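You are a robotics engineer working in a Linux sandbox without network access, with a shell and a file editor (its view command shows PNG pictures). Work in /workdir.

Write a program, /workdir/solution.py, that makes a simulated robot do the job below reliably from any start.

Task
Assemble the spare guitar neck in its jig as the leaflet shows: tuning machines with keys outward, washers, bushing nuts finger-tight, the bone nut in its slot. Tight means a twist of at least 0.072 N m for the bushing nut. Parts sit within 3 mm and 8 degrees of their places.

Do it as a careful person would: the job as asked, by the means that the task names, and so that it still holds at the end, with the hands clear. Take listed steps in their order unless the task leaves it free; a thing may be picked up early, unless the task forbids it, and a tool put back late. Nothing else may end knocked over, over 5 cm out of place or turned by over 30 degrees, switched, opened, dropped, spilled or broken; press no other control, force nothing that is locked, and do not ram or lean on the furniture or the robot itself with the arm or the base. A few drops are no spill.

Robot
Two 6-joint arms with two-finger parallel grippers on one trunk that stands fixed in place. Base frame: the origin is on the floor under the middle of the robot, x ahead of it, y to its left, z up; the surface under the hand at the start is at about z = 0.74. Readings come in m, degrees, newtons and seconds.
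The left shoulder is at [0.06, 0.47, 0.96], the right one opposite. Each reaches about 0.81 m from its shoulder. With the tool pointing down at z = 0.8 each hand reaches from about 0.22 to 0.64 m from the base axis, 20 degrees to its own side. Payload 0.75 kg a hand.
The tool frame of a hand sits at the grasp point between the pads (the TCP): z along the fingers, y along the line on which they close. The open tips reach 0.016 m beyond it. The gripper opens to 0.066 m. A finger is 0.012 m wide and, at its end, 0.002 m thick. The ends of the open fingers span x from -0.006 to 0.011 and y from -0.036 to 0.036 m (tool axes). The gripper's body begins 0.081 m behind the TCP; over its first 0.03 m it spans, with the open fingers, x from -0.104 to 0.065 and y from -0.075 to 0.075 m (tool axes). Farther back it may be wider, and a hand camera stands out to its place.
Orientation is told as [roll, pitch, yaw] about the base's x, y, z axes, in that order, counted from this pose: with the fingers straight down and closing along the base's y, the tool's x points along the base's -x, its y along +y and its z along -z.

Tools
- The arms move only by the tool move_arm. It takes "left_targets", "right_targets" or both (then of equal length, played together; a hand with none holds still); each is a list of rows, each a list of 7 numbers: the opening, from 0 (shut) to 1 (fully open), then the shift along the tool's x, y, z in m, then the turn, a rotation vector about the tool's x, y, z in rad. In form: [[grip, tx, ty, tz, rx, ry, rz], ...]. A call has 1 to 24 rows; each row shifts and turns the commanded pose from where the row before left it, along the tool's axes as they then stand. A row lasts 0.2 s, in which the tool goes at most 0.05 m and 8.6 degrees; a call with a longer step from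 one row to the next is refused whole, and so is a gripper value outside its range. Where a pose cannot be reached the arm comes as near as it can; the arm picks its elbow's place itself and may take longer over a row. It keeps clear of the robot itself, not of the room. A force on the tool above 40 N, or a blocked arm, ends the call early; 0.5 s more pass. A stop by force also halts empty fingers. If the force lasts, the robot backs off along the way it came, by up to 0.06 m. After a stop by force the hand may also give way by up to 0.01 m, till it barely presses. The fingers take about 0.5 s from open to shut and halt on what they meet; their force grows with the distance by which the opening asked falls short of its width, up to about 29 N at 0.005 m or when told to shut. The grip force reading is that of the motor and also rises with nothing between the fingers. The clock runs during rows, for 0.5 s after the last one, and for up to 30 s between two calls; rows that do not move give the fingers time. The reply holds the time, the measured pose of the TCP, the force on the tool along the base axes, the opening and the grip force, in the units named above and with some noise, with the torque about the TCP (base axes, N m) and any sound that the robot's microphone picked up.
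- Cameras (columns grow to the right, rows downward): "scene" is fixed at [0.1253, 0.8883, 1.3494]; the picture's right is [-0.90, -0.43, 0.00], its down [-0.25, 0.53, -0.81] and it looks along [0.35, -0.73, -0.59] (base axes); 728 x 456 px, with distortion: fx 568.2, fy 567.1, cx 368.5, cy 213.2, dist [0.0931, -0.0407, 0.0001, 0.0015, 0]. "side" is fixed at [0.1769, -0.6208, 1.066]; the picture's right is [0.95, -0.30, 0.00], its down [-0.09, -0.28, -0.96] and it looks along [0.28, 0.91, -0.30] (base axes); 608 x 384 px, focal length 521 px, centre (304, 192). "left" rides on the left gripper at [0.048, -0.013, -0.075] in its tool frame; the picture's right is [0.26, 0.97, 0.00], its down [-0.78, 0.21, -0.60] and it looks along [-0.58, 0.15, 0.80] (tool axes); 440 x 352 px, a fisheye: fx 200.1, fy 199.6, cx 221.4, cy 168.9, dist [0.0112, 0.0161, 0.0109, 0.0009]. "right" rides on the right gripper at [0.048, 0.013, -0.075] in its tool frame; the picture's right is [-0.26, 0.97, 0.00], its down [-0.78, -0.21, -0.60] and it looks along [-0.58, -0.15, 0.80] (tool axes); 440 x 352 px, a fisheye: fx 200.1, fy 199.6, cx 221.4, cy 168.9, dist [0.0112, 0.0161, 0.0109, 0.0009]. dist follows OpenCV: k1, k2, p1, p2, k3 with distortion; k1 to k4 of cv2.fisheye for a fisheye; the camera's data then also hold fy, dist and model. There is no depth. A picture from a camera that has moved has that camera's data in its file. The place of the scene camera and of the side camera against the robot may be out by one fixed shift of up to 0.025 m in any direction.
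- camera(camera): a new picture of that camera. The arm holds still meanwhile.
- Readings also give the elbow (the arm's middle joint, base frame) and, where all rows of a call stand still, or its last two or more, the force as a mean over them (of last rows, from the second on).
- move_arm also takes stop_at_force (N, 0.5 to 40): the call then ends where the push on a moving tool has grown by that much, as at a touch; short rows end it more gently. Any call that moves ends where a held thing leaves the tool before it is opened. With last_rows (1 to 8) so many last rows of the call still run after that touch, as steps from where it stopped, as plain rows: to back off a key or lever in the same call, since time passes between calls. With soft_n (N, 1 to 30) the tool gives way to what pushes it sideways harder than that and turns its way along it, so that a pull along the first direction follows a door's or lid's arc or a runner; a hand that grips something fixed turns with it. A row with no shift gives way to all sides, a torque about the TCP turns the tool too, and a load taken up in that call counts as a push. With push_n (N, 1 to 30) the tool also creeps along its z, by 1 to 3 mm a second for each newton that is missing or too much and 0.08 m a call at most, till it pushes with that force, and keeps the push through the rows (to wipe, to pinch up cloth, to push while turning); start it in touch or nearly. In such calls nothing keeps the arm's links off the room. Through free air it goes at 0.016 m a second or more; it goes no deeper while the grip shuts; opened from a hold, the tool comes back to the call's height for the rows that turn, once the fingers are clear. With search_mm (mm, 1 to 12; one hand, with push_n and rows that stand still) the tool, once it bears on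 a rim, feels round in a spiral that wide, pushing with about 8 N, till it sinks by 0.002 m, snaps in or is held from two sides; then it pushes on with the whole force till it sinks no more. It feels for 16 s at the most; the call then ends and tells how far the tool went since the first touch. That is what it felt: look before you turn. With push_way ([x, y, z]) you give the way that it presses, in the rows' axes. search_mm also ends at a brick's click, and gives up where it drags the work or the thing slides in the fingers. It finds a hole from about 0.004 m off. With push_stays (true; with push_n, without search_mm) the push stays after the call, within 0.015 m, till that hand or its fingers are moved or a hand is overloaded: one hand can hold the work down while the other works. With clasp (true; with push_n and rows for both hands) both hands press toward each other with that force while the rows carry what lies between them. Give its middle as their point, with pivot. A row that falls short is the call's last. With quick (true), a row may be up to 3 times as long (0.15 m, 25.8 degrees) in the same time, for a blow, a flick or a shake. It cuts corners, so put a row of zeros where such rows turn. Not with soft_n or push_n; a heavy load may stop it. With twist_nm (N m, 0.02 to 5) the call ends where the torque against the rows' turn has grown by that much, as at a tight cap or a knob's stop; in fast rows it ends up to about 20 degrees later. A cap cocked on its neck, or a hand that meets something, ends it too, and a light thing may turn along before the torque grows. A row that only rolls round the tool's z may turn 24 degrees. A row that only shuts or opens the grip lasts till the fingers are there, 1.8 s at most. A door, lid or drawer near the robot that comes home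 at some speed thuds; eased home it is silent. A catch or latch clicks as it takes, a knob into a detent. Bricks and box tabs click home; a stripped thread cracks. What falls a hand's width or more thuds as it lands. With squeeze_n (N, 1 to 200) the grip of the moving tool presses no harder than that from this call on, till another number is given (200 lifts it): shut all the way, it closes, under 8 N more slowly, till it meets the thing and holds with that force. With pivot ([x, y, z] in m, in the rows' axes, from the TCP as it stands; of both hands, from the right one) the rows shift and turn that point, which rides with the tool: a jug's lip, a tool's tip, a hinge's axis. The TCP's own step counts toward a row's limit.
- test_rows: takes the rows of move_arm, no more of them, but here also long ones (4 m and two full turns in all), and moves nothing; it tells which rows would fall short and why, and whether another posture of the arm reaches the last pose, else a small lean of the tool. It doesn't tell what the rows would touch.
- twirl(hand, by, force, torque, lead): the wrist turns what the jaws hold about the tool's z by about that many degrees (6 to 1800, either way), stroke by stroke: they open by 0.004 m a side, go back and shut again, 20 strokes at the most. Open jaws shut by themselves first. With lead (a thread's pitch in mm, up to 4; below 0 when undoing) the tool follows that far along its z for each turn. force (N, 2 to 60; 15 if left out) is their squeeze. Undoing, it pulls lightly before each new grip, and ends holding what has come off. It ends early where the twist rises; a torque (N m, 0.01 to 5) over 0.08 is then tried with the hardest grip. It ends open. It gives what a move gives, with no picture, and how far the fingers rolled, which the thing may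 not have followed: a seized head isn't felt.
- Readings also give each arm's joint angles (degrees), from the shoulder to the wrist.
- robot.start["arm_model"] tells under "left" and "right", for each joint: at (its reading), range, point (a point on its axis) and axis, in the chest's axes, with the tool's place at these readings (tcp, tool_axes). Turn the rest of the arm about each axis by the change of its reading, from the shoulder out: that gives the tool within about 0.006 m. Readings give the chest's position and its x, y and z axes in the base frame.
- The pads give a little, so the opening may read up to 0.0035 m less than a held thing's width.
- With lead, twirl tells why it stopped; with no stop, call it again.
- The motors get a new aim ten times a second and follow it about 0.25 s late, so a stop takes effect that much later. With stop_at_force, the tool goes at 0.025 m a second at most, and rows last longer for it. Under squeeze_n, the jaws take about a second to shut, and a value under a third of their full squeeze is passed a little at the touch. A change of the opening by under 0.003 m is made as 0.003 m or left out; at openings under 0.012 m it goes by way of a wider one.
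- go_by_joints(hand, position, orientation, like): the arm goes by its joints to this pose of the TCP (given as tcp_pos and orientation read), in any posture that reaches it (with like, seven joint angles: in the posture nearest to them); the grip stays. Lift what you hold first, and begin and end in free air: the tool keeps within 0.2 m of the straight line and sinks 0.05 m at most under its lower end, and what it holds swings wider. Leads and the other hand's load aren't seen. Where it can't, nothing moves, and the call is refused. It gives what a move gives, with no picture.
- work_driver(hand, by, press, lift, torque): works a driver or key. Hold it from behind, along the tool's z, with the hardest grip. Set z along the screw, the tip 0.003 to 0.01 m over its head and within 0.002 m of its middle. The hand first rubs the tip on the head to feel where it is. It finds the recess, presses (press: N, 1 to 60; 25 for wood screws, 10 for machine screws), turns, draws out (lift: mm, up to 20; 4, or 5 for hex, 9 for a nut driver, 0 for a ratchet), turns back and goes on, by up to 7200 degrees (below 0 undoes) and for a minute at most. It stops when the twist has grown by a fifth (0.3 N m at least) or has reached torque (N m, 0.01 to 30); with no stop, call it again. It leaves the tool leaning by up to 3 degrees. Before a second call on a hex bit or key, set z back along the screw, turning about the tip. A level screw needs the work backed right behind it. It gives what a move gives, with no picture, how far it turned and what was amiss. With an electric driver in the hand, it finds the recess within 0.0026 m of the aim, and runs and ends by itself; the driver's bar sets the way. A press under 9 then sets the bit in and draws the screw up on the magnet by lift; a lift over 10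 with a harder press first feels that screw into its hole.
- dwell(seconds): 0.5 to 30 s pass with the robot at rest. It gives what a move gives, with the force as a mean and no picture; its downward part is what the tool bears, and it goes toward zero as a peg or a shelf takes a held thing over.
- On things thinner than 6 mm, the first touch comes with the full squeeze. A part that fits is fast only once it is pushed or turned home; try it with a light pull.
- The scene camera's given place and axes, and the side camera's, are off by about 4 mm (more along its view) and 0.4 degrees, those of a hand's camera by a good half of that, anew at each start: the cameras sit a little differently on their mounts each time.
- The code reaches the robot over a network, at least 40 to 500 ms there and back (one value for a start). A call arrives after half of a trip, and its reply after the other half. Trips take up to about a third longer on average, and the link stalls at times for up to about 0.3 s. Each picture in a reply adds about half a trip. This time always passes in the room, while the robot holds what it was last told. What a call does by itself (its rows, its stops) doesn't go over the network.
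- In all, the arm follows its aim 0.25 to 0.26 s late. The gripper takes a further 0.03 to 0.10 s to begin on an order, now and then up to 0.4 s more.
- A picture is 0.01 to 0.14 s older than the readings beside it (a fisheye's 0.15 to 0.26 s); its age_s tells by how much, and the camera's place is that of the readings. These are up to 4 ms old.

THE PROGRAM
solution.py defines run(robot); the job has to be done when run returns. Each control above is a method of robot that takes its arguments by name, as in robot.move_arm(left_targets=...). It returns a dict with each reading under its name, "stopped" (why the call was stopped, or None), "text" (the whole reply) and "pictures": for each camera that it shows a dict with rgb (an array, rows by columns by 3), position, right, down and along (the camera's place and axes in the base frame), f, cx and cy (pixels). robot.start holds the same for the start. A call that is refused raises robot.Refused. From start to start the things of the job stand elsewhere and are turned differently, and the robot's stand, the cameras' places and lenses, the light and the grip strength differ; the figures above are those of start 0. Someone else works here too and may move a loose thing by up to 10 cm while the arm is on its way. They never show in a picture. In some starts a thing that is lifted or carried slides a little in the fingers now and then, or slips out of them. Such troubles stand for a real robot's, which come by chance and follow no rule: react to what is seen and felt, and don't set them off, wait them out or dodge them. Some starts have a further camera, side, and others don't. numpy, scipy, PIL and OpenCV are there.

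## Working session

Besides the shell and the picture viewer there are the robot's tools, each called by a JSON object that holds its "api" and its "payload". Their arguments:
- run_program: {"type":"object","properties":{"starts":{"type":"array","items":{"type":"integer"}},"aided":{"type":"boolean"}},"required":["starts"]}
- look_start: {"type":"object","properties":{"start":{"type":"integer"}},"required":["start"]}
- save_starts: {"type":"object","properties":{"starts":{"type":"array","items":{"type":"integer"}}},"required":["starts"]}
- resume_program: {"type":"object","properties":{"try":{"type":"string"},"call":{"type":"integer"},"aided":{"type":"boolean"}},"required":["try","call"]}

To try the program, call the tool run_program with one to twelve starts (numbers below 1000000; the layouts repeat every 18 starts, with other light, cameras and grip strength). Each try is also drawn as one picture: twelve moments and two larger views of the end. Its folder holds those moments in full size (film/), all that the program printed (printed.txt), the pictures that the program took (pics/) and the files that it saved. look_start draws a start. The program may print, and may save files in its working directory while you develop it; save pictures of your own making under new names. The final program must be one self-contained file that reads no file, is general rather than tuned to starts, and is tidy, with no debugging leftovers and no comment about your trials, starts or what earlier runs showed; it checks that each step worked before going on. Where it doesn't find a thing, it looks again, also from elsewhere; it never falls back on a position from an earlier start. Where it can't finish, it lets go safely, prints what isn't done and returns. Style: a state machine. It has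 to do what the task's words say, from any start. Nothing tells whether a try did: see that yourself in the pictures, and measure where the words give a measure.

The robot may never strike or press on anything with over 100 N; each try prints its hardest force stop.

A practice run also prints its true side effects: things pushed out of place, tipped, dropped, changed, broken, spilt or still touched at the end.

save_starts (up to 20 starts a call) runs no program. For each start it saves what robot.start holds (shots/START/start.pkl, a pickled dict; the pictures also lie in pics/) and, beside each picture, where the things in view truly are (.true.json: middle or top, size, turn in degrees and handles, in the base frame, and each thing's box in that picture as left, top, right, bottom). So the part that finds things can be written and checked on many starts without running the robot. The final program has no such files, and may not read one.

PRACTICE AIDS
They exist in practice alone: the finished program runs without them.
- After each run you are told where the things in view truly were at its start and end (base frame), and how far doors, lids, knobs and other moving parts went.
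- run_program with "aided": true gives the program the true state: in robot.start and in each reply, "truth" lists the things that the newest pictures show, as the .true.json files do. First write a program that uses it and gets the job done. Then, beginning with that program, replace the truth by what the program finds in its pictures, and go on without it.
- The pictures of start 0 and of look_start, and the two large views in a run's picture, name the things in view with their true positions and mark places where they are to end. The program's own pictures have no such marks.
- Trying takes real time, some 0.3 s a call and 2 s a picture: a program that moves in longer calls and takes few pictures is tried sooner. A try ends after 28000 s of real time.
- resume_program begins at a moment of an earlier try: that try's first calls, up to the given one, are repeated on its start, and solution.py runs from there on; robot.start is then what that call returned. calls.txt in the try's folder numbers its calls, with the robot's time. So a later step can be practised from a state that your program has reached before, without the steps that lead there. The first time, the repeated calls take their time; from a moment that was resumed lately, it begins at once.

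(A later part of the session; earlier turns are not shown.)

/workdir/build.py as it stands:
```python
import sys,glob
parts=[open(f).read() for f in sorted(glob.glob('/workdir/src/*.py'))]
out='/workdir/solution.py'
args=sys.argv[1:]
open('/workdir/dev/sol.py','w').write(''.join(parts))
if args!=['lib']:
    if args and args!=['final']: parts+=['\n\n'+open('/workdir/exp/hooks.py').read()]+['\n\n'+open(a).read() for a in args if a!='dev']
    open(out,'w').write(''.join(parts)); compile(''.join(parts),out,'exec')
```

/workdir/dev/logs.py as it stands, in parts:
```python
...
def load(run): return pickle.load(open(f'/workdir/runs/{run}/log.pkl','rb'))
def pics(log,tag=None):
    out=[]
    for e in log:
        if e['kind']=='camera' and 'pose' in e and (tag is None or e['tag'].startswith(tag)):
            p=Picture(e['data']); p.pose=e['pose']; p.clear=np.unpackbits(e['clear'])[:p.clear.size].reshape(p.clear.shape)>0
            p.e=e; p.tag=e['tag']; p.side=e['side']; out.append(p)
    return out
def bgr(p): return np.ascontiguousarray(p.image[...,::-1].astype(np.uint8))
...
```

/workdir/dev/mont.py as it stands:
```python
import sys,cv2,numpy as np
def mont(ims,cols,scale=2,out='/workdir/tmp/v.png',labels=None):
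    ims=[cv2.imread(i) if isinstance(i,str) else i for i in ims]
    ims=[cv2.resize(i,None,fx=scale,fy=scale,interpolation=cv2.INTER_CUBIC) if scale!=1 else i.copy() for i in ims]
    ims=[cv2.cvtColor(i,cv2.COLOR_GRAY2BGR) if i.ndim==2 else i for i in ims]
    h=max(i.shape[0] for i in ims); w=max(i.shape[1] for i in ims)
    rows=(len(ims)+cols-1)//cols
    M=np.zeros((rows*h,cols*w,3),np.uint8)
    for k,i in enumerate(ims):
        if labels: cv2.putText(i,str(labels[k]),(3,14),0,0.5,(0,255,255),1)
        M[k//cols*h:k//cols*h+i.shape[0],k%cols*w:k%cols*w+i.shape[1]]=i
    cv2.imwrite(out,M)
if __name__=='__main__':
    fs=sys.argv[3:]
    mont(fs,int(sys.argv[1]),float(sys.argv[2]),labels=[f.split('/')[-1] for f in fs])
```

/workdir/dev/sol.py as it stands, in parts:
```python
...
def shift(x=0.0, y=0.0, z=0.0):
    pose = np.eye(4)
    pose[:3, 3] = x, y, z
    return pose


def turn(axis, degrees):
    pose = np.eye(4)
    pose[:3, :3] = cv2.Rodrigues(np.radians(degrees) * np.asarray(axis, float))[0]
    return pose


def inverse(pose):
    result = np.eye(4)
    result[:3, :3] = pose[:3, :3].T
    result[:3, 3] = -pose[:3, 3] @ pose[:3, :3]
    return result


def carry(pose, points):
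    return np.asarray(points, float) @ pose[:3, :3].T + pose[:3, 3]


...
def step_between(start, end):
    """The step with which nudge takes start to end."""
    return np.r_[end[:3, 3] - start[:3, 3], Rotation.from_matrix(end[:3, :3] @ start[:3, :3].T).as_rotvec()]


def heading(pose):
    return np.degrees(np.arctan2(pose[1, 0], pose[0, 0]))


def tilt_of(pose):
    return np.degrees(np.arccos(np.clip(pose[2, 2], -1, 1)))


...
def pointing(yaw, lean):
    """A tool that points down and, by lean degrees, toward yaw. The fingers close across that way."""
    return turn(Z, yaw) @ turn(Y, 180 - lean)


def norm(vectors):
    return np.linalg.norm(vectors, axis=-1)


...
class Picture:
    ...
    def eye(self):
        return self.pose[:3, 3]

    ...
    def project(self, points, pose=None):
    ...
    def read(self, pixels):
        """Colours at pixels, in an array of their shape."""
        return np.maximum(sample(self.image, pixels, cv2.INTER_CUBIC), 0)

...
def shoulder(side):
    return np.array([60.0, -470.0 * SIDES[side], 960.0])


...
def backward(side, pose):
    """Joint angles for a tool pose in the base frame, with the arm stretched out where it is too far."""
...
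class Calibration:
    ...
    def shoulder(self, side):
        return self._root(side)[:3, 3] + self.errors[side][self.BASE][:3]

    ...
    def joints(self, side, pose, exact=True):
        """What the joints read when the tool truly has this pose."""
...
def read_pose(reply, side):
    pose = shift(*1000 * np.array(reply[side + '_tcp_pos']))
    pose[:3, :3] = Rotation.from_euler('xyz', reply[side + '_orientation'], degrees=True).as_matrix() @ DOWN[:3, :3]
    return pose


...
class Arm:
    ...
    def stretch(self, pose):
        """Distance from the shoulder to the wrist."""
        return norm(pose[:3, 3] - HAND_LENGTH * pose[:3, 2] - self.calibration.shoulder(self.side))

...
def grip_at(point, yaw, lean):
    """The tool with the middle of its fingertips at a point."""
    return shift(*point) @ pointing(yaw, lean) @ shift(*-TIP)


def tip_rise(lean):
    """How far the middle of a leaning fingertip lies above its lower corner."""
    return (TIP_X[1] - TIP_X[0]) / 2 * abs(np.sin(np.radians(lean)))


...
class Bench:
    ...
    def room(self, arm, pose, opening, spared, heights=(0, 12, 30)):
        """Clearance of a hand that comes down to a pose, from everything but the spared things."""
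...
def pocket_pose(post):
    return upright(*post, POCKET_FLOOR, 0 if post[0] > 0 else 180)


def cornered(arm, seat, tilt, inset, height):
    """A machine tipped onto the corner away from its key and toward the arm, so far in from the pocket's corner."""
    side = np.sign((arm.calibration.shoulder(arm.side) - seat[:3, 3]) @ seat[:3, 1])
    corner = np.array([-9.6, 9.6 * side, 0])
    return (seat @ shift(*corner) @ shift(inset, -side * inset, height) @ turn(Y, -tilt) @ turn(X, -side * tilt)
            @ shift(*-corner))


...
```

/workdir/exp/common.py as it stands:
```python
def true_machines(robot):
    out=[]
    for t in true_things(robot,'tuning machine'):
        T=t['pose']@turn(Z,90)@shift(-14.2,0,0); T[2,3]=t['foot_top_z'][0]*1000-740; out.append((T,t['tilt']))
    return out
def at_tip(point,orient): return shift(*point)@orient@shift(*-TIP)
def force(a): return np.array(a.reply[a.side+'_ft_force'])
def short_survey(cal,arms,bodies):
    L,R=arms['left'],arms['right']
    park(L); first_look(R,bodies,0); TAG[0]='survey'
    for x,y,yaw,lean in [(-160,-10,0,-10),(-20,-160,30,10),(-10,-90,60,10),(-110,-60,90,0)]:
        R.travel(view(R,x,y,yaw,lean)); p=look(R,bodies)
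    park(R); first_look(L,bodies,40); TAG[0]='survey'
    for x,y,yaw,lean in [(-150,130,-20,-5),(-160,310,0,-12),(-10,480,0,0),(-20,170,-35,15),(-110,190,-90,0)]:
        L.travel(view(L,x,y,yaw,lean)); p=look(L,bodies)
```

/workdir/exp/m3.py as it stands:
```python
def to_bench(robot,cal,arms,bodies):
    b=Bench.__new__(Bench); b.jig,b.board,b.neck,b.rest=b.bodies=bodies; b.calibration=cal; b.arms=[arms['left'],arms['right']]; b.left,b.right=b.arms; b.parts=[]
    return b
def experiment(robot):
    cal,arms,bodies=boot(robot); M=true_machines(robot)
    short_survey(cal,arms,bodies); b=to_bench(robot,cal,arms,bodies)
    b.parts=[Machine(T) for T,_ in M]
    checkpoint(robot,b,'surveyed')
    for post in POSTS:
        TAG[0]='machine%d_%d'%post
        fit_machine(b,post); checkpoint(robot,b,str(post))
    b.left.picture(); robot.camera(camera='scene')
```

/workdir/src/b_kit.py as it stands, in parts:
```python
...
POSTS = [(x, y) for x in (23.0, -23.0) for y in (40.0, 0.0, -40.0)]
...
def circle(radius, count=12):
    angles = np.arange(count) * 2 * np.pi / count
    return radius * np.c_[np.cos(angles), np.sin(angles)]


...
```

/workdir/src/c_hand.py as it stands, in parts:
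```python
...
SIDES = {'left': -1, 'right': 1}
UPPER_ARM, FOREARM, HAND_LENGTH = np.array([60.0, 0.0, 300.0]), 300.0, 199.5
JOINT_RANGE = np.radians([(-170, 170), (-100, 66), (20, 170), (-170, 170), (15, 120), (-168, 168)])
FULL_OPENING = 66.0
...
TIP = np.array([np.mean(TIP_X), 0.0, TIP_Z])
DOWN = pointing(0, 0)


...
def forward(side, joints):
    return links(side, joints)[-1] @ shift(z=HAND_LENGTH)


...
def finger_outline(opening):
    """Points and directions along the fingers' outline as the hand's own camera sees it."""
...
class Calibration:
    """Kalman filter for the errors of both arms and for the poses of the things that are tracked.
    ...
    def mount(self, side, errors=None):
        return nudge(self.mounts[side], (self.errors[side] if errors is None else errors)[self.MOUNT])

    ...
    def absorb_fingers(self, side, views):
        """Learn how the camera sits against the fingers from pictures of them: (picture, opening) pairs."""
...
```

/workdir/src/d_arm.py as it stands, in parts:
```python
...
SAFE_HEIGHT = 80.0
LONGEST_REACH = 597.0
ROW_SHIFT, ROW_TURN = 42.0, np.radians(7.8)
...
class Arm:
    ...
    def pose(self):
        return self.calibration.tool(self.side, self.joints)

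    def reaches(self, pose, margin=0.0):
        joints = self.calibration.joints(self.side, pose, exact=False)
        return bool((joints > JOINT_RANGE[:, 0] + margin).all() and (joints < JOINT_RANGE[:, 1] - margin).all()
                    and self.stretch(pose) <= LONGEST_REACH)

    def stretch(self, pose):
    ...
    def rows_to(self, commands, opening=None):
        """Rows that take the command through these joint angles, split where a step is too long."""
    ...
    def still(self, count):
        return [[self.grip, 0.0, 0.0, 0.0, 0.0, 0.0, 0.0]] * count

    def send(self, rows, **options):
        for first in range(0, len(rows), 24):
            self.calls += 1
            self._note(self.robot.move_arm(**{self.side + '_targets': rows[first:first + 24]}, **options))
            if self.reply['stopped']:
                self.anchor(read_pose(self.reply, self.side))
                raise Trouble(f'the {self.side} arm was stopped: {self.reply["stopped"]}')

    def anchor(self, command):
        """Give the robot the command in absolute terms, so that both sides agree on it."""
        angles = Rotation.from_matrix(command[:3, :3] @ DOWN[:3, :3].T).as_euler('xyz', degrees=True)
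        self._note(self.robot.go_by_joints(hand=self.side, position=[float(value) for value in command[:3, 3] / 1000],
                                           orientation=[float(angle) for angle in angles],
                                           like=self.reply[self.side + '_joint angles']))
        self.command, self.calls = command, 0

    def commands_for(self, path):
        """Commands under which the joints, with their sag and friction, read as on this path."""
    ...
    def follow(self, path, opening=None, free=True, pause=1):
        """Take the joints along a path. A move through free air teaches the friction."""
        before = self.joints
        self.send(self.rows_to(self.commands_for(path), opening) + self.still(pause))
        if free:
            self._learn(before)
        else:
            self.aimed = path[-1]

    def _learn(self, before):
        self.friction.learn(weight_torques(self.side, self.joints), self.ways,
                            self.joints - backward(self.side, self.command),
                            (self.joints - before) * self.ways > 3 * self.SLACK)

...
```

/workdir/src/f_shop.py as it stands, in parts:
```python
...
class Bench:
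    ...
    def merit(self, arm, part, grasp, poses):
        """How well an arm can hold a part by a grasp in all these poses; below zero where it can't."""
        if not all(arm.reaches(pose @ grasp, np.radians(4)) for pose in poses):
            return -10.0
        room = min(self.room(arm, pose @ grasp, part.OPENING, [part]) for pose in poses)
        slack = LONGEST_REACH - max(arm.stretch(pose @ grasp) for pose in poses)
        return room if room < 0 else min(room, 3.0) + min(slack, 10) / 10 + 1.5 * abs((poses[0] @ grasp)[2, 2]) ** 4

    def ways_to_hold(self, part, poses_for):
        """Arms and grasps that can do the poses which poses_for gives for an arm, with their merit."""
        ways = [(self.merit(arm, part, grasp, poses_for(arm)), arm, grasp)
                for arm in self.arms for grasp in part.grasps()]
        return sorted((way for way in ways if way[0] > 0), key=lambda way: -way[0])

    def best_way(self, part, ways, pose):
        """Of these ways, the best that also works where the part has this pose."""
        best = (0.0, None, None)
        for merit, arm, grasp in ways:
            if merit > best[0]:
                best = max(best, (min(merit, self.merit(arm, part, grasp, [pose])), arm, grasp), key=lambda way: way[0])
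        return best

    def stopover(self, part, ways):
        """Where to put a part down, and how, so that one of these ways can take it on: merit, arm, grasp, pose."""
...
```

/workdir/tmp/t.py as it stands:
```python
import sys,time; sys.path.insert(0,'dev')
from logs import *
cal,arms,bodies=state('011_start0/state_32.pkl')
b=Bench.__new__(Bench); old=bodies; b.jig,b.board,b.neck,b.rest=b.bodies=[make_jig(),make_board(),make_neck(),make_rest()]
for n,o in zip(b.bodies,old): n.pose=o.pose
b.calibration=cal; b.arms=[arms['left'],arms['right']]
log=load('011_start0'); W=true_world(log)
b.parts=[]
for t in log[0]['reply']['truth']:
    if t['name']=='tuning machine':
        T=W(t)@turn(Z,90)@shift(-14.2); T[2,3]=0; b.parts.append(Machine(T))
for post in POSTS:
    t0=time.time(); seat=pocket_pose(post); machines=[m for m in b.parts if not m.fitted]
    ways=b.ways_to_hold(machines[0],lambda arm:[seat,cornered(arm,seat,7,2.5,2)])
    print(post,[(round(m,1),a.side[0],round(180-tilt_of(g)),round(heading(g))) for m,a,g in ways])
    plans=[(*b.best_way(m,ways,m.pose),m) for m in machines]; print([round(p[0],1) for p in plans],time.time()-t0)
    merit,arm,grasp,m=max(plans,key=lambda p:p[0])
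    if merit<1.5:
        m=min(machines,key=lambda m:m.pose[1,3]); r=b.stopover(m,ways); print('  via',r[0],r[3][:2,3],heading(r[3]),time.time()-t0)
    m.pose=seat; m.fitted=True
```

```bash
cd /workdir; sed -i '/^for post in POSTS/,$d' tmp/t.py; cp tmp/t.py tmp/base.py; cat >> tmp/t.py <<'E'
L=b.arms[0]; m=b.parts[0]; seat=pocket_pose(POSTS[0]); print(cal.shoulder('left'))
for yaw,lean in [(0,28),(0,32),(180,-28),(180,-32)]:
    g=grip_at((0,0,5.4+tip_rise(lean)),yaw,lean)
    for P in (seat,cornered(L,seat,7,2.5,2)):
        print(yaw,lean,L.stretch(P@g),np.degrees(cal.joints('left',P@g)),b.room(L,P@g,30,[m]))
E
python3 tmp/t.py
```

```text
[-454.39  495.22  219.85]
0 28 592.541936718687 [-50.11  67.11  35.06  23.84  61.07 -60.79] 2.3999999726091232
0 28 562.361805166826 [-50.33  58.48  54.64  32.79  42.78 -73.59] 4.067372333056792
0 32 584.2815135995515 [-51.1   64.53  41.65  29.34  56.02 -66.09] 2.399999973167798
0 32 555.595974165954 [-51.36  57.73  57.96  40.77  40.3  -81.42] 4.0882129094779955
180 -28 588.7330760323041 [-50.56  65.81  38.31  24.49  59.48 117.82] 2.3999999726091232
180 -28 559.2269924759149 [-50.8   58.1   56.22  33.77  42.01 104.91] 4.067372333056802
180 -32 580.7484893495972 [-51.54  63.68  44.09  30.07  54.86 112.5 ] 2.3999999731678017
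180 -32 552.8379138395396 [-51.81  57.53  59.27  41.87  39.75  96.97] 4.0882129094779955
```

```bash
cd /workdir; sed -i 's/(-100, 66), (20, 170), (-170, 170), (15, 120), (-168, 168)/(-100, 68), (20, 170), (-165, 165), (18, 118), (-164, 164)/' src/c_hand.py
sed -i 's/arm.reaches(pose @ grasp, np.radians(4))/arm.reaches(pose @ grasp)/' src/f_shop.py
python3 - <<'E'
s=open('/workdir/src/d_arm.py').read()
s=s.replace('''    def reaches(self, pose, margin=0.0):
        joints = self.calibration.joints(self.side, pose, exact=False)
        return bool((joints > JOINT_RANGE[:, 0] + margin).all() and (joints < JOINT_RANGE[:, 1] - margin).all()
                    and self.stretch(pose) <= LONGEST_REACH)
''','''    def reaches(self, pose):
        if self.stretch(pose) > LONGEST_REACH:
            return False
        joints = self.calibration.joints(self.side, pose, exact=False)
        return bool((joints > JOINT_RANGE[:, 0]).all() and (joints < JOINT_RANGE[:, 1]).all())
''')
open('/workdir/src/d_arm.py','w').write(s)
E
python3 build.py exp/e1.py exp/common.py exp/m3.py; cp tmp/base.py tmp/t.py; cat >> tmp/t.py <<'E'
for post in POSTS:
    t0=time.time(); seat=pocket_pose(post); machines=[m for m in b.parts if not m.fitted]
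    ways=b.ways_to_hold(machines[0],lambda arm:[seat,cornered(arm,seat,7,2.5,2)])
    print(post,[(round(float(m),1),a.side[0],round(180-tilt_of(g)),round(heading(g))) for m,a,g in ways])
    plans=[(*b.best_way(m,ways,m.pose),m) for m in machines]; print(np.array([p[0] for p in plans]),time.time()-t0)
    merit,arm,grasp,m=max(plans,key=lambda p:p[0])
    if merit<1.5:
        m=min(machines,key=lambda m:m.pose[1,3]); r=b.stopover(m,ways); print('  via',r[0],r[3][:2,3],heading(r[3]),time.time()-t0)
    m.pose=seat; m.fitted=True
E
python3 tmp/t.py
```

```text
(23.0, 40.0) [(4.2, 'l', 32, 0), (4.2, 'l', 32, 180), (4.1, 'l', 28, 0), (3.8, 'l', 28, 180)]
[0.   4.18 4.18 0.   4.18 4.18] 0.06766819953918457
(23.0, 0.0) [(4.3, 'r', 28, 180), (4.2, 'r', 28, 0), (4.2, 'r', 32, 0), (4.2, 'r', 32, 180), (2.8, 'r', 24, 0)]
[0. 0. 0. 0. 0.] 0.04458928108215332
  via 3.5634441608770784 [-68.  50.] 75.0 0.29589343070983887
(23.0, -40.0) [(4.6, 'r', 20, 180), (4.5, 'r', 16, 180), (4.4, 'r', 24, 180), (4.3, 'r', 28, 180), (4.2, 'r', 28, 0), (4.2, 'r', 32, 0), (4.2, 'r', 32, 180), (3.4, 'r', 24, 0), (3.2, 'r', 12, 0), (2.8, 'r', 16, 0), (2.7, 'r', 20, 0)]
[0. 0. 0. 0.] 0.08158326148986816
  via 3.5634441608770784 [-68.  50.] 75.0 0.3577864170074463
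(-23.0, 40.0) [(4.7, 'l', 16, 180), (4.6, 'l', 20, 180), (4.6, 'l', 20, 0), (4.4, 'l', 24, 180), (4.4, 'l', 24, 0), (4.4, 'l', 16, 0), (4.3, 'l', 28, 180), (4.3, 'l', 28, 0), (4.3, 'r', 28, 180), (4.2, 'l', 32, 180), (4.2, 'r', 32, 180), (4.2, 'l', 32, 0), (4.2, 'r', 32, 0), (3.9, 'l', 12, 180), (3.9, 'r', 28, 0), (3.6, 'r', 24, 180)]
[0.   4.68 4.68] 0.11844778060913086
(-23.0, 0.0) [(4.6, 'r', 20, 0), (4.5, 'r', 16, 0), (4.4, 'r', 24, 0), (4.3, 'r', 28, 0), (4.2, 'r', 28, 180), (4.2, 'r', 32, 180), (4.2, 'r', 32, 0), (3.6, 'r', 12, 180), (3.4, 'r', 24, 180), (3.3, 'r', 12, 0), (2.9, 'l', 32, 180), (2.8, 'r', 16, 180), (2.7, 'r', 20, 180), (2.3, 'l', 28, 180), (1.6, 'l', 32, 0)]
[0.   1.64] 0.12054681777954102
(-23.0, -40.0) [(4.8, 'r', 8, 180), (4.6, 'r', 20, 0), (4.5, 'r', 16, 0), (4.4, 'r', 24, 0), (4.3, 'r', 28, 0), (4.2, 'r', 28, 180), (4.2, 'r', 32, 180), (4.2, 'r', 32, 0), (4.1, 'r', 12, 0), (4.0, 'r', 4, 180), (3.9, 'r', 12, 180), (3.4, 'r', 24, 180), (3.2, 'r', 8, 0), (2.8, 'r', 16, 180), (2.7, 'r', 0, 180), (2.7, 'r', 20, 180), (2.4, 'r', 4, 0)]
[0.] 0.11108517646789551
  via 4.246868999801216 [-68. 100.] -105.0 0.9369399547576904
```

{"api": "run_program", "payload": {"starts": [0,23], "aided": true}}

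```text
start 0: the program ran to its end; ended at 75 s after 38 calls; force stops 0; side effects: none; picture: runs/014_start0/film.png
truly, at the start (base frame, m): guitar neck middle [0.633, 0.215, 0.775], turned -90.0 degrees; tuning machine middle [0.39, 0.483, 0.76], turned 97.0 degrees; washer middle [0.383, 0.117, 0.749], turned -96.0 degrees; tuning machine middle [0.358, 0.346, 0.76], turned -98.0 degrees; washer middle [0.375, 0.076, 0.749], turned -71.0 degrees; tuning machine middle [0.436, 0.217, 0.76], turned 27.0 degrees; washer middle [0.403, 0.043, 0.757], turned -90.0 degrees; tuning machine middle [0.403, 0.398, 0.76], turned -80.0 degrees; washer middle [0.403, 0.007, 0.757], turned -90.0 degrees; tuning machine middle [0.433, 0.559, 0.76], turned -110.0 degrees; washer middle [0.363, -0.029, 0.749], turned -91.0 degrees; tuning machine middle [0.347, 0.27, 0.76], turned -62.0 degrees; washer middle [0.403, -0.065, 0.757], turned -90.0 degrees; bone nut middle [0.383, -0.103, 0.76], turned -90.0 degrees; bushing nut middle [0.364, 0.44, 0.746], turned 124.0 degrees; bushing nut middle [0.604, 0.255, 0.746], turned -33.0 degrees
truly, at the end (base frame, m): guitar neck middle [0.633, 0.215, 0.775], turned -90.0 degrees; tuning machine middle [0.39, 0.483, 0.76], turned 97.0 degrees; washer middle [0.383, 0.117, 0.749], turned -96.0 degrees; tuning machine middle [0.358, 0.346, 0.76], turned -98.0 degrees; washer middle [0.375, 0.076, 0.749], turned -71.0 degrees; tuning machine middle [0.436, 0.217, 0.76], turned 27.0 degrees; washer middle [0.403, 0.043, 0.757], turned -90.0 degrees; tuning machine middle [0.403, 0.398, 0.76], turned -80.0 degrees; washer middle [0.403, 0.007, 0.757], turned -90.0 degrees; tuning machine middle [0.433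, 0.559, 0.76], turned -110.0 degrees; washer middle [0.363, -0.029, 0.749], turned -91.0 degrees; tuning machine middle [0.347, 0.27, 0.76], turned -62.0 degrees; washer middle [0.403, -0.065, 0.757], turned -90.0 degrees; bone nut middle [0.383, -0.103, 0.76], turned -90.0 degrees; bushing nut middle [0.364, 0.44, 0.746], turned 124.0 degrees; bushing nut middle [0.604, 0.255, 0.746], turned -33.0 degrees
jig 0.71 [524.  -35.2] 0.0
fingers True [-1.1  -1.6   3.24] [ 0.06 -0.07  0.13]
first right 0.49 [-3.15  5.14] -3.0 [(94, 104), (53, 56), (35, 67), (0, 0)]
fingers False [0. 0. 0.] [0. 0. 0.]
first left 0.6 [  6.77 -11.05] 2.0 [(80, 104), (65, 66), (44, 63), (0, 0)]
== checkpoint surveyed call 32 t=63
direct (23.0, 40.0) left 4.2 [-173.16  373.23] 148
   sight [-0.99  1.2  -0.1 ] 1.0 1.2
   sight [-0.1   0.24  0.02] -0.8 1.21
CRASH Refused('it found no way there; nothing moved') [('run', 1274), ('experiment', 1370), ('fit_machine', 1226), ('pick', 1148), ('land', 903), ('glide', 897), ('_anchor2', 1264), ('anchor', 830), ('call', 1247), ('call', 67), ('_answer', 53)]

start 23: the program ran to its end; ended at 94 s after 53 calls; force stops 0; side effects: none; picture: runs/014_start23/film.png
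truly, at the start (base frame, m): guitar neck middle [0.533, 0.115, 0.775], turned -90.0 degrees; tuning machine middle [0.33, 0.478, 0.76], turned -96.0 degrees; washer middle [0.284, 0.026, 0.749], turned -83.0 degrees; tuning machine middle [0.256, 0.248, 0.76], turned 80.0 degrees; washer middle [0.279, -0.012, 0.749], turned -98.0 degrees; tuning machine middle [0.352, 0.238, 0.76], turned 43.0 degrees; washer middle [0.316, -0.043, 0.749], turned -92.0 degrees; tuning machine middle [0.244, 0.38, 0.76], turned 63.0 degrees; washer middle [0.282, -0.087, 0.749], turned -103.0 degrees; tuning machine middle [0.239, 0.116, 0.76], turned -135.0 degrees; washer middle [0.286, -0.124, 0.749], turned -84.0 degrees; tuning machine middle [0.323, 0.099, 0.76], turned -112.0 degrees; washer middle [0.273, -0.162, 0.749], turned -88.0 degrees; bone nut middle [0.283, -0.203, 0.76], turned -90.0 degrees; bushing nut middle [0.469, 0.01, 0.746], turned 115.0 degrees; bushing nut middle [0.269, -0.229, 0.754], turned -174.0 degrees
truly, at the end (base frame, m): guitar neck middle [0.533, 0.115, 0.775], turned -90.0 degrees; tuning machine middle [0.33, 0.478, 0.76], turned -96.0 degrees; washer middle [0.284, 0.026, 0.749], turned -83.0 degrees; tuning machine middle [0.256, 0.248, 0.76], turned 80.0 degrees; washer middle [0.279, -0.012, 0.749], turned -98.0 degrees; tuning machine middle [0.352, 0.238, 0.76], turned 43.0 degrees; washer middle [0.316, -0.043, 0.749], turned -92.0 degrees; tuning machine middle [0.244, 0.38, 0.76], turned 63.0 degrees; washer middle [0.282, -0.087, 0.749], turned -103.0 degrees; tuning machine middle [0.456, -0.083, 0.784], turned -91.0 degrees; washer middle [0.286, -0.124, 0.749], turned -84.0 degrees; tuning machine middle [0.323, 0.099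, 0.76], turned -112.0 degrees; washer middle [0.273, -0.162, 0.749], turned -88.0 degrees; bone nut middle [0.283, -0.203, 0.76], turned -90.0 degrees; bushing nut middle [0.469, 0.01, 0.746], turned 115.0 degrees; bushing nut middle [0.269, -0.229, 0.754], turned -174.0 degrees
jig 0.5 [ 412.  -111.2] 0.0
fingers True [ 2.81 -2.94 -1.75] [-0.03  0.08  0.3 ]
first right 0.51 [-7.52 -2.59] -4.0 [(130, 136), (8, 8), (34, 87), (0, 0)]
fingers False [0. 0. 0.] [0. 0. 0.]
first left 0.55 [-6.77 64.95] -2.0 [(11, 90), (47, 71), (26, 69), (0, 0)]
== checkpoint surveyed call 32 t=53
direct (23.0, 40.0) right 4.7 [-188.14  251.29] 164
   sight [-1.73  0.7   0.14] 1.3 1.05
   sight [ 0.5  -0.28 -0.5 ] -0.5 0.98
   picked [0.13 0.48 1.7 ] 19.099999999999998
   sight [0.92 0.37 0.34] 0.0 0.84
   sight [ 0.66  0.06 -0.66] 0.0 1.06
   seat [ 0.15 -0.73 -0.96] 0.1 0.0
== checkpoint (23.0, 40.0) call 50 t=85
via (23.0, 0.0) left 4.6 [-107.27  229.57] 160 [-68.  50.] 105.00000000000001
   sight [1.35 0.4  0.07] 1.1 0.06
CRASH Trouble('a tuning machine is not where it was') [('run', 1274), ('experiment', 1370), ('fit_machine', 1231), ('pick', 1145), ('sight', 1138)]
```

```bash
cd /workdir; cat > tmp/t.py <<'E'
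import sys,time; sys.path.insert(0,'dev')
from logs import *
log=load('014_start0')
for e in log[-5:]: print(e['kind'],e['reply'].get('left_joint angles'),e['reply'].get('left_tcp_pos'),e['reply'].get('left_orientation'),e['args'] if e['kind']=='go_by_joints' else '')
print(log[0]['reply']['arm_model']['left'] if 'arm_model' in log[0]['reply'] else None)
P=pics(load('014_start23'),'first')+pics(log,'first')
mont([bgr(p) for p in P[2:4]+P[6:8]],4,1)
E
python3 tmp/t.py | cut -c1-900; tail -3 runs/014_start0/calls.txt
```

```text
move_arm [32.6, -3.1, 0.0, 152.2, -83.6, 12.4, -73.7] [0.3297, 0.3478, 0.8352] [1.4, 31.6, 173.9] 
move_arm [32.3, 5.3, 0.0, 153.2, -121.3, 14.1, -35.1] [0.328, 0.3492, 0.8027] [1.3, 31.0, 174.0] 
camera None None None 
move_arm [32.3, 6.7, 0.0, 153.4, -125.8, 15.4, -29.7] [0.3288, 0.3506, 0.7984] [1.5, 31.4, 174.9] 
camera None None None 
{'at': [39.84, 4.77, 0.0, 83.35, 0.05, 93.08, 39.63], 'range': [[-175.0, 175.0], [-104.0, 70.0], [0.0, 0.0], [2.0, 178.0], [-175.0, 175.0], [-105.0, 126.0], [-175.0, 175.0]], 'point': [[0.06, 0.47, -0.048], [0.06, 0.47, 0.0], [0.06, 0.47, 0.0], [0.1247, 0.416, 0.294], [0.2782, 0.2879, 0.3006], [0.3549, 0.2239, 0.3039], [0.3532, 0.2252, 0.1992]], 'axis': [[0.0, 0.0, -1.0], [0.6407, 0.7678, 0.0], [0.0, 0.0, 0.0], [0.6407, 0.7678, 0.0], [-0.7674, 0.6403, -0.0329], [0.6407, 0.7678, -0.0008], [0.0165, -0.0127, 0.9998]], 'slides': [False, False, False, False, False, False, False], 'tcp': [0.3517, 0.2265, 0.1042], 'tool_axes': [[-0.9999, 0.0028, 0.0158], [0.003, 0.9999, 0.0127], [-0.0157, 0.0127, -0.9998]]}
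35 72.0 s camera
36 73.4 s move_arm
37 73.8 s camera
```

View /workdir/tmp/v.png

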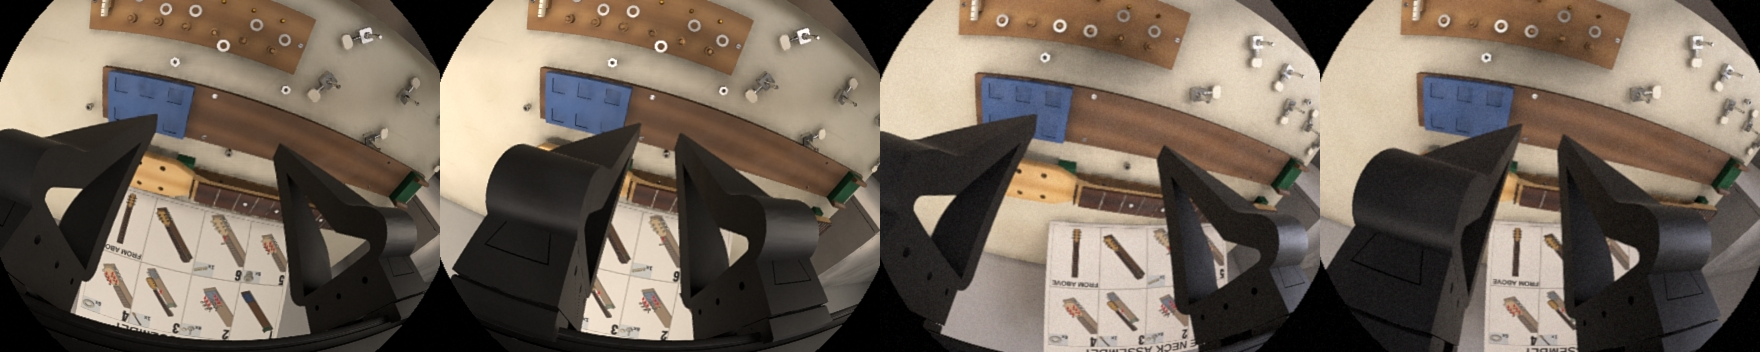

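```bash
cd /workdir; cat > exp/t1.py <<'E'
def experiment(robot):
    cmd=read_pose(robot.start,'left'); n=0
    for d in (190,230,270,310,350):
      for az in (-25,):
        out=[]
        for yaw,lean in [(0,0),(180,0),(90,0),(0,16),(180,-16),(0,32),(180,-32),(0,-20),(180,20),(90,30),(90,-30)]:
            P=shift(*shoulder('left')*[1,1,0])@turn(Z,az)@grip_at((d,0,747),yaw+8,lean)
            st=step_between(np.eye(4),inverse(cmd)@P); q=np.degrees(backward('left',P))
            r=robot.test_rows(left_targets=[[0.5,*map(float,st[:3]/1000),*map(float,st[3:])]])
            print(d,yaw,lean,q.round(),r['text'].replace('\n',' | ')[:170])
E
python3 build.py exp/t1.py
```

```text
(no output)
```

{"api": "run_program", "payload": {"starts": [0], "aided": true}}

```text
start 0: the program ran to its end; ended at 19 s after 55 calls; force stops 0; side effects: none; picture: runs/015_start0/film.png
truly, at the start (base frame, m): guitar neck middle [0.633, 0.215, 0.775], turned -90.0 degrees; tuning machine middle [0.39, 0.483, 0.76], turned 97.0 degrees; washer middle [0.383, 0.117, 0.749], turned -96.0 degrees; tuning machine middle [0.358, 0.346, 0.76], turned -98.0 degrees; washer middle [0.375, 0.076, 0.749], turned -71.0 degrees; tuning machine middle [0.436, 0.217, 0.76], turned 27.0 degrees; washer middle [0.403, 0.043, 0.757], turned -90.0 degrees; tuning machine middle [0.403, 0.398, 0.76], turned -80.0 degrees; washer middle [0.403, 0.007, 0.757], turned -90.0 degrees; tuning machine middle [0.433, 0.559, 0.76], turned -110.0 degrees; washer middle [0.363, -0.029, 0.749], turned -91.0 degrees; tuning machine middle [0.347, 0.27, 0.76], turned -62.0 degrees; washer middle [0.403, -0.065, 0.757], turned -90.0 degrees; bone nut middle [0.383, -0.103, 0.76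], turned -90.0 degrees; bushing nut middle [0.364, 0.44, 0.746], turned 124.0 degrees; bushing nut middle [0.604, 0.255, 0.746], turned -33.0 degrees
truly, at the end (base frame, m): guitar neck middle [0.633, 0.215, 0.775], turned -90.0 degrees; tuning machine middle [0.39, 0.483, 0.76], turned 97.0 degrees; washer middle [0.383, 0.117, 0.749], turned -96.0 degrees; tuning machine middle [0.358, 0.346, 0.76], turned -98.0 degrees; washer middle [0.375, 0.076, 0.749], turned -71.0 degrees; tuning machine middle [0.436, 0.217, 0.76], turned 27.0 degrees; washer middle [0.403, 0.043, 0.757], turned -90.0 degrees; tuning machine middle [0.403, 0.398, 0.76], turned -80.0 degrees; washer middle [0.403, 0.007, 0.757], turned -90.0 degrees; tuning machine middle [0.433, 0.559, 0.76], turned -110.0 degrees; washer middle [0.363, -0.029, 0.749], turned -91.0 degrees; tuning machine middle [0.347, 0.27, 0.76], turned -62.0 degrees; washer middle [0.403, -0.065, 0.757], turned -90.0 degrees; bone nut middle [0.383, -0.103, 0.76], turned -90.0 degrees; bushing nut middle [0.364, 0.44, 0.746], turned 124.0 degrees; bushing nut middle [0.604, 0.255, 0.746], turned -33.0 degrees
 pose)
310 90 0 [-24.  20. 130.   0.  30. -97.] every row is in reach
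310 0 16 [-27.  16. 142.  22.   7. -31.] every row is in reach
310 180 -16 [-27.  16. 143.  26.   6. 144.] left hand would fall short: row 1 (row 1: joint 6 at its end (1 is at the shoulder); short by 0.021 m and 11.0 degrees; another posture of the arm reaches the last pose)
310 0 32 [ -29.   18.  152.  163.   23. -175.] every row is in reach
310 180 -32 [-30.  19. 153. 163.  24.   4.] left hand would fall short: row 1 (row 1: joint 4 at its end (1 is at the shoulder); short by 0.037 m and 18.0 degrees; another posture of the arm reaches the last pose)
310 0 -20 [-23.  31. 112.  -3.  57.  -5.] every row is in reach
310 180 20 [-24.  30. 114.  -3.  57. 175.] left hand would fall short: row 1 (row 1: joint 6 at its end (1 is at the shoulder); short by 0.021 m and 12.0 degrees; another posture of the arm reaches the last pose)
310 90 30 [ -43.   28.  123.   36.   50. -145.] every row is in reach
310 90 -30 [ -5.  26. 129. -46.  43. -38.] every row is in reach
350 0 0 [-25.  25. 120.   0.  35.  -8.] every row is in reach
350 180 0 [-25.  24. 122.  -0.  34. 172.] left hand would fall short: row 1 (row 1: joint 6 at its end (1 is at the shoulder); short by 0.022 m and 12.0 degrees; another posture of the arm reaches the last pose)
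350 90 0 [-24.  24. 121.   0.  35. -97.] every row is in reach
350 0 16 [-27.  20. 133.  13.  12. -22.] every row is in reach
350 180 -16 [-27.  20. 135.  15.  11. 156.] left hand would fall short: row 1 (row 1: joint 6 at its end (1 is at the shoulder); short by 0.021 m and 11.0 degrees; another posture of the arm reaches the last pose)
350 0 32 [ -29.   20.  144.  159.   17. -169.] left hand would fall short: row 1 (row 1: the arm can't take that pose from this posture; short by 0.04 m and 5.0 degrees; another posture of the arm reaches the last pos
350 180 -32 [-29.  21. 145. 160.  19.   9.] left hand would fall short: row 1 (row 1: joint 4 at its end (1 is at the shoulder); short by 0.032 m and 16.0 degrees; another posture of the arm reaches the last pose)
350 0 -20 [-24.  36. 102.  -3.  62.  -5.] every row is in reach
350 180 20 [-24.  34. 104.  -3.  62. 175.] left hand would fall short: row 1 (row 1: joint 6 at its end (1 is at the shoulder); short by 0.021 m and 12.0 degrees; another posture of the arm reaches the last pose)
350 90 30 [ -41.   32.  114.   35.   53. -140.] every row is in reach
350 90 -30 [ -7.  30. 120. -44.  45. -44.] every row is in reach
```

```bash
cd /workdir; cut -c1-200 runs/015_start0/printed.txt | head -36
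```

```text
190 0 0 [-25.   8. 154.   0.  18.  -8.] every row is in reach
190 180 0 [-25.   8. 155.  -0.  17. 172.] left hand would fall short: row 1 (row 1: the arm would meet the robot's body; short by 0.039 m and 18.0 degrees; no clear posture reaches the last pose from 
190 90 0 [-24.   8. 155.   0.  17. -97.] left hand would fall short: row 1 (row 1: the arm would meet the robot's body; short by 0.014 m and 3.0 degrees; no clear posture reaches the last pose from he
190 0 16 [ -28.    6.  166.  157.    8. -169.] left hand would fall short: row 1 (row 1: the arm can't take that pose from this posture; short by 0.022 m and 1.0 degrees; no clear posture reaches the 
190 180 -16 [-29.   7. 167. 160.  10.   8.] left hand would fall short: row 1 (row 1: the arm would meet the robot's body; short by 0.076 m and 34.0 degrees; no clear posture reaches the last pose fro
190 0 32 [-36.  20. 175. 166.  47. 173.] left hand would fall short: row 1 (row 1: the arm would meet the robot's body; short by 0.044 m and 5.0 degrees; no clear posture reaches the last pose from he
190 180 -32 [-37.  24. 176. 166.  50.  -9.] left hand would fall short: row 1 (row 1: the arm would meet the robot's body; short by 0.098 m and 43.0 degrees; no clear posture reaches the last pose fro
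190 0 -20 [-23.  18. 139.  -3.  42.  -3.] every row is in reach
190 180 20 [-23.  17. 140.  -3.  42. 177.] left hand would fall short: row 1 (row 1: joint 6 at its end (1 is at the shoulder); short by 0.019 m and 9.0 degrees; no clear posture reaches the last pose
190 90 30 [ -52.   19.  147.   39.   40. -161.] left hand would fall short: row 1 (row 1: the arm would meet the robot's body; short by 0.044 m and 10.0 degrees; no clear posture reaches the last pose
190 90 -30 [  7.  18. 151. -52.  36. -17.] left hand would fall short: row 1 (row 1: the arm would meet the robot's body; short by 0.006 m and 1.0 degrees; no clear posture reaches the last pose from 
230 0 0 [-25.  12. 146.   0.  22.  -8.] every row is in reach
230 180 0 [-25.  11. 147.  -0.  21. 172.] left hand would fall short: row 1 (row 1: joint 6 at its end (1 is at the shoulder); short by 0.024 m and 12.0 degrees; another posture of the arm reaches the
230 90 0 [-24.  12. 147.   0.  21. -97.] every row is in reach
230 0 16 [ -28.    9.  158.  131.    4. -141.] left hand would fall short: row 1 (row 1: the arm can't take that pose from this posture; short by 0.009 m and 1.0 degrees; another posture of the arm re
230 180 -16 [-28.   9. 159. 142.   5.  27.] left hand would fall short: row 1 (row 1: the arm would meet the robot's body; short by 0.05 m and 23.0 degrees; no clear posture reaches the last pose from
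230 0 32 [-32.  17. 168. 166.  36. 178.] left hand would fall short: row 1 (row 1: the arm can't take that pose from this posture; short by 0.057 m and 6.0 degrees; no clear posture reaches the last p
230 180 -32 [-33.  18. 169. 166.  39.  -3.] left hand would fall short: row 1 (row 1: the arm would meet the robot's body; short by 0.079 m and 37.0 degrees; no clear posture reaches the last pose fro
230 0 -20 [-23.  22. 131.  -3.  47.  -4.] every row is in reach
230 180 20 [-23.  21. 132.  -3.  47. 176.] left hand would fall short: row 1 (row 1: joint 6 at its end (1 is at the shoulder); short by 0.022 m and 11.0 degrees; another posture of the arm reaches th
230 90 30 [ -48.   21.  139.   39.   43. -155.] every row is in reach
230 90 -30 [  2.  20. 144. -50.  38. -25.] every row is in reach
270 0 0 [-25.  16. 138.   0.  26.  -8.] every row is in reach
270 180 0 [-25.  15. 139.  -0.  25. 172.] left hand would fall short: row 1 (row 1: joint 6 at its end (1 is at the shoulder); short by 0.023 m and 12.0 degrees; another posture of the arm reaches the
270 90 0 [-24.  16. 138.   0.  26. -97.] every row is in reach
270 0 16 [-27.  12. 150.  52.   3. -62.] every row is in reach
270 180 -16 [-27.  12. 151.  73.   3.  97.] left hand would fall short: row 1 (row 1: joint 6 at its end (1 is at the shoulder); short by 0.022 m and 11.0 degrees; no clear posture reaches the last po
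270 0 32 [ -31.   16.  160.  165.   29. -178.] left hand would fall short: row 1 (row 1: the arm can't take that pose from this posture; short by 0.055 m and 6.0 degrees; another posture of the arm re
270 180 -32 [-31.  18. 161. 165.  31.   1.] left hand would fall short: row 1 (row 1: the arm would meet the robot's body; short by 0.043 m and 21.0 degrees; no clear posture reaches the last pose fro
270 0 -20 [-23.  26. 122.  -3.  52.  -4.] every row is in reach
270 180 20 [-23.  25. 123.  -3.  52. 176.] left hand would fall short: row 1 (row 1: joint 6 at its end (1 is at the shoulder); short by 0.021 m and 11.0 degrees; another posture of the arm reaches th
270 90 30 [ -45.   24.  131.   38.   46. -150.] every row is in reach
270 90 -30 [ -2.  23. 137. -49.  40. -32.] every row is in reach
310 0 0 [-25.  20. 129.   0.  31.  -8.] every row is in reach
310 180 0 [-25.  20. 131.  -0.  30. 172.] left hand would fall short: row 1 (row 1: joint 6 at its end (1 is at the shoulder); short by 0.022 m and 12.0 degrees; another posture of the arm reaches the
310 90 0 [-24.  20. 130.   0.  30. -97.] every row is in reach
```

```bash
cd /workdir; python3 - <<'E'
s=open('src/c_hand.py').read()
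s=s.replace("(-100, 68), (20, 170), (-165, 165), (18, 118), (-164, 164)","(-100, 68), (20, 155), (-80, 80), (17, 118), (-164, 164)")
s=s.replace("DOWN = pointing(0, 0)\n","HAND_CORNERS = np.array([(-104, 0, -81), (65, 0, -81), (0, -75, -81), (0, 75, -81), (0, 0, 0)], float)\nDOWN = pointing(0, 0)\n")
open('src/c_hand.py','w').write(s)
s=open('src/d_arm.py').read()
s=s.replace('''        if self.stretch(pose) > LONGEST_REACH:
            return False
''','''        from_base = norm((carry(pose, HAND_CORNERS) - self.calibration.shoulder(self.side))[:, :2])
        if self.stretch(pose) > LONGEST_REACH or from_base.min() < SHORTEST_REACH:
            return False
''')
s=s.replace("LONGEST_REACH = 597.0","SHORTEST_REACH, LONGEST_REACH = 140.0, 597.0")
s=s.replace('''        before = self.joints
        self.anchor(forward(self.side, self.commands_for([self.calibration.joints(self.side, pose)])[0]))
        self._learn(before)
''','''        before, commands = self.joints, self.commands_for([self.calibration.joints(self.side, pose)])
        try:
            self.anchor(forward(self.side, commands[0]))
        except self.robot.Refused:
            self.send(self.rows_to(commands) + self.still(1))
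        self._learn(before)
''')
open('src/d_arm.py','w').write(s)
E
python3 build.py lib; cat > tmp/t.py <<'E'
import sys,time; sys.path.insert(0,'dev')
from logs import *
ims=[]
for run in ['014_start0','014_start23']:
    log=load(run); 
    cal=Calibration(log[0]['reply'],[])
    for side in SIDES:
        P=[p for p in pics(log) if p.side==side and p.tag in('first','survey')]
        for sel in (P[:2],P):
            c=Calibration(log[0]['reply'],[]); ok=c.absorb_fingers(side,[(p,p.e['opening']) for p in sel]); print(run,side,len(sel),ok,c.errors[side][18:21],np.degrees(c.errors[side][21:24]))
        if side=='left':
          for p in P[:2]:
            im=cv2.resize(bgr(p),None,fx=2.5,fy=2.5,interpolation=cv2.INTER_CUBIC)
            for q in p.project(finger_outline(p.e['opening'])[0],c.mount(side)): cv2.circle(im,tuple(np.rint((q+.5)*2.5).astype(int)),1,(0,0,255),-1)
            ims.append(im[230:760,180:900])
mont(ims,2,1)
E
python3 tmp/t.py
```

```text
014_start0 left 2 False [0. 0. 0.] [0. 0. 0.]
014_start0 left 7 False [0. 0. 0.] [0. 0. 0.]
014_start0 right 2 True [-1.1  -1.6   3.24] [ 0.06 -0.07  0.13]
014_start0 right 6 True [-0.97 -1.49  3.37] [ 0.1  -0.23  0.2 ]
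014_start23 left 2 False [0. 0. 0.] [0. 0. 0.]
014_start23 left 7 True [ 3.49  1.37 -2.82] [-0.08  0.01 -0.02]
014_start23 right 2 True [ 3.38 -2.78 -2.61] [-0.02 -0.04  0.33]
014_start23 right 6 True [ 3.29 -2.83 -2.48] [-0.04 -0.03  0.33]
```

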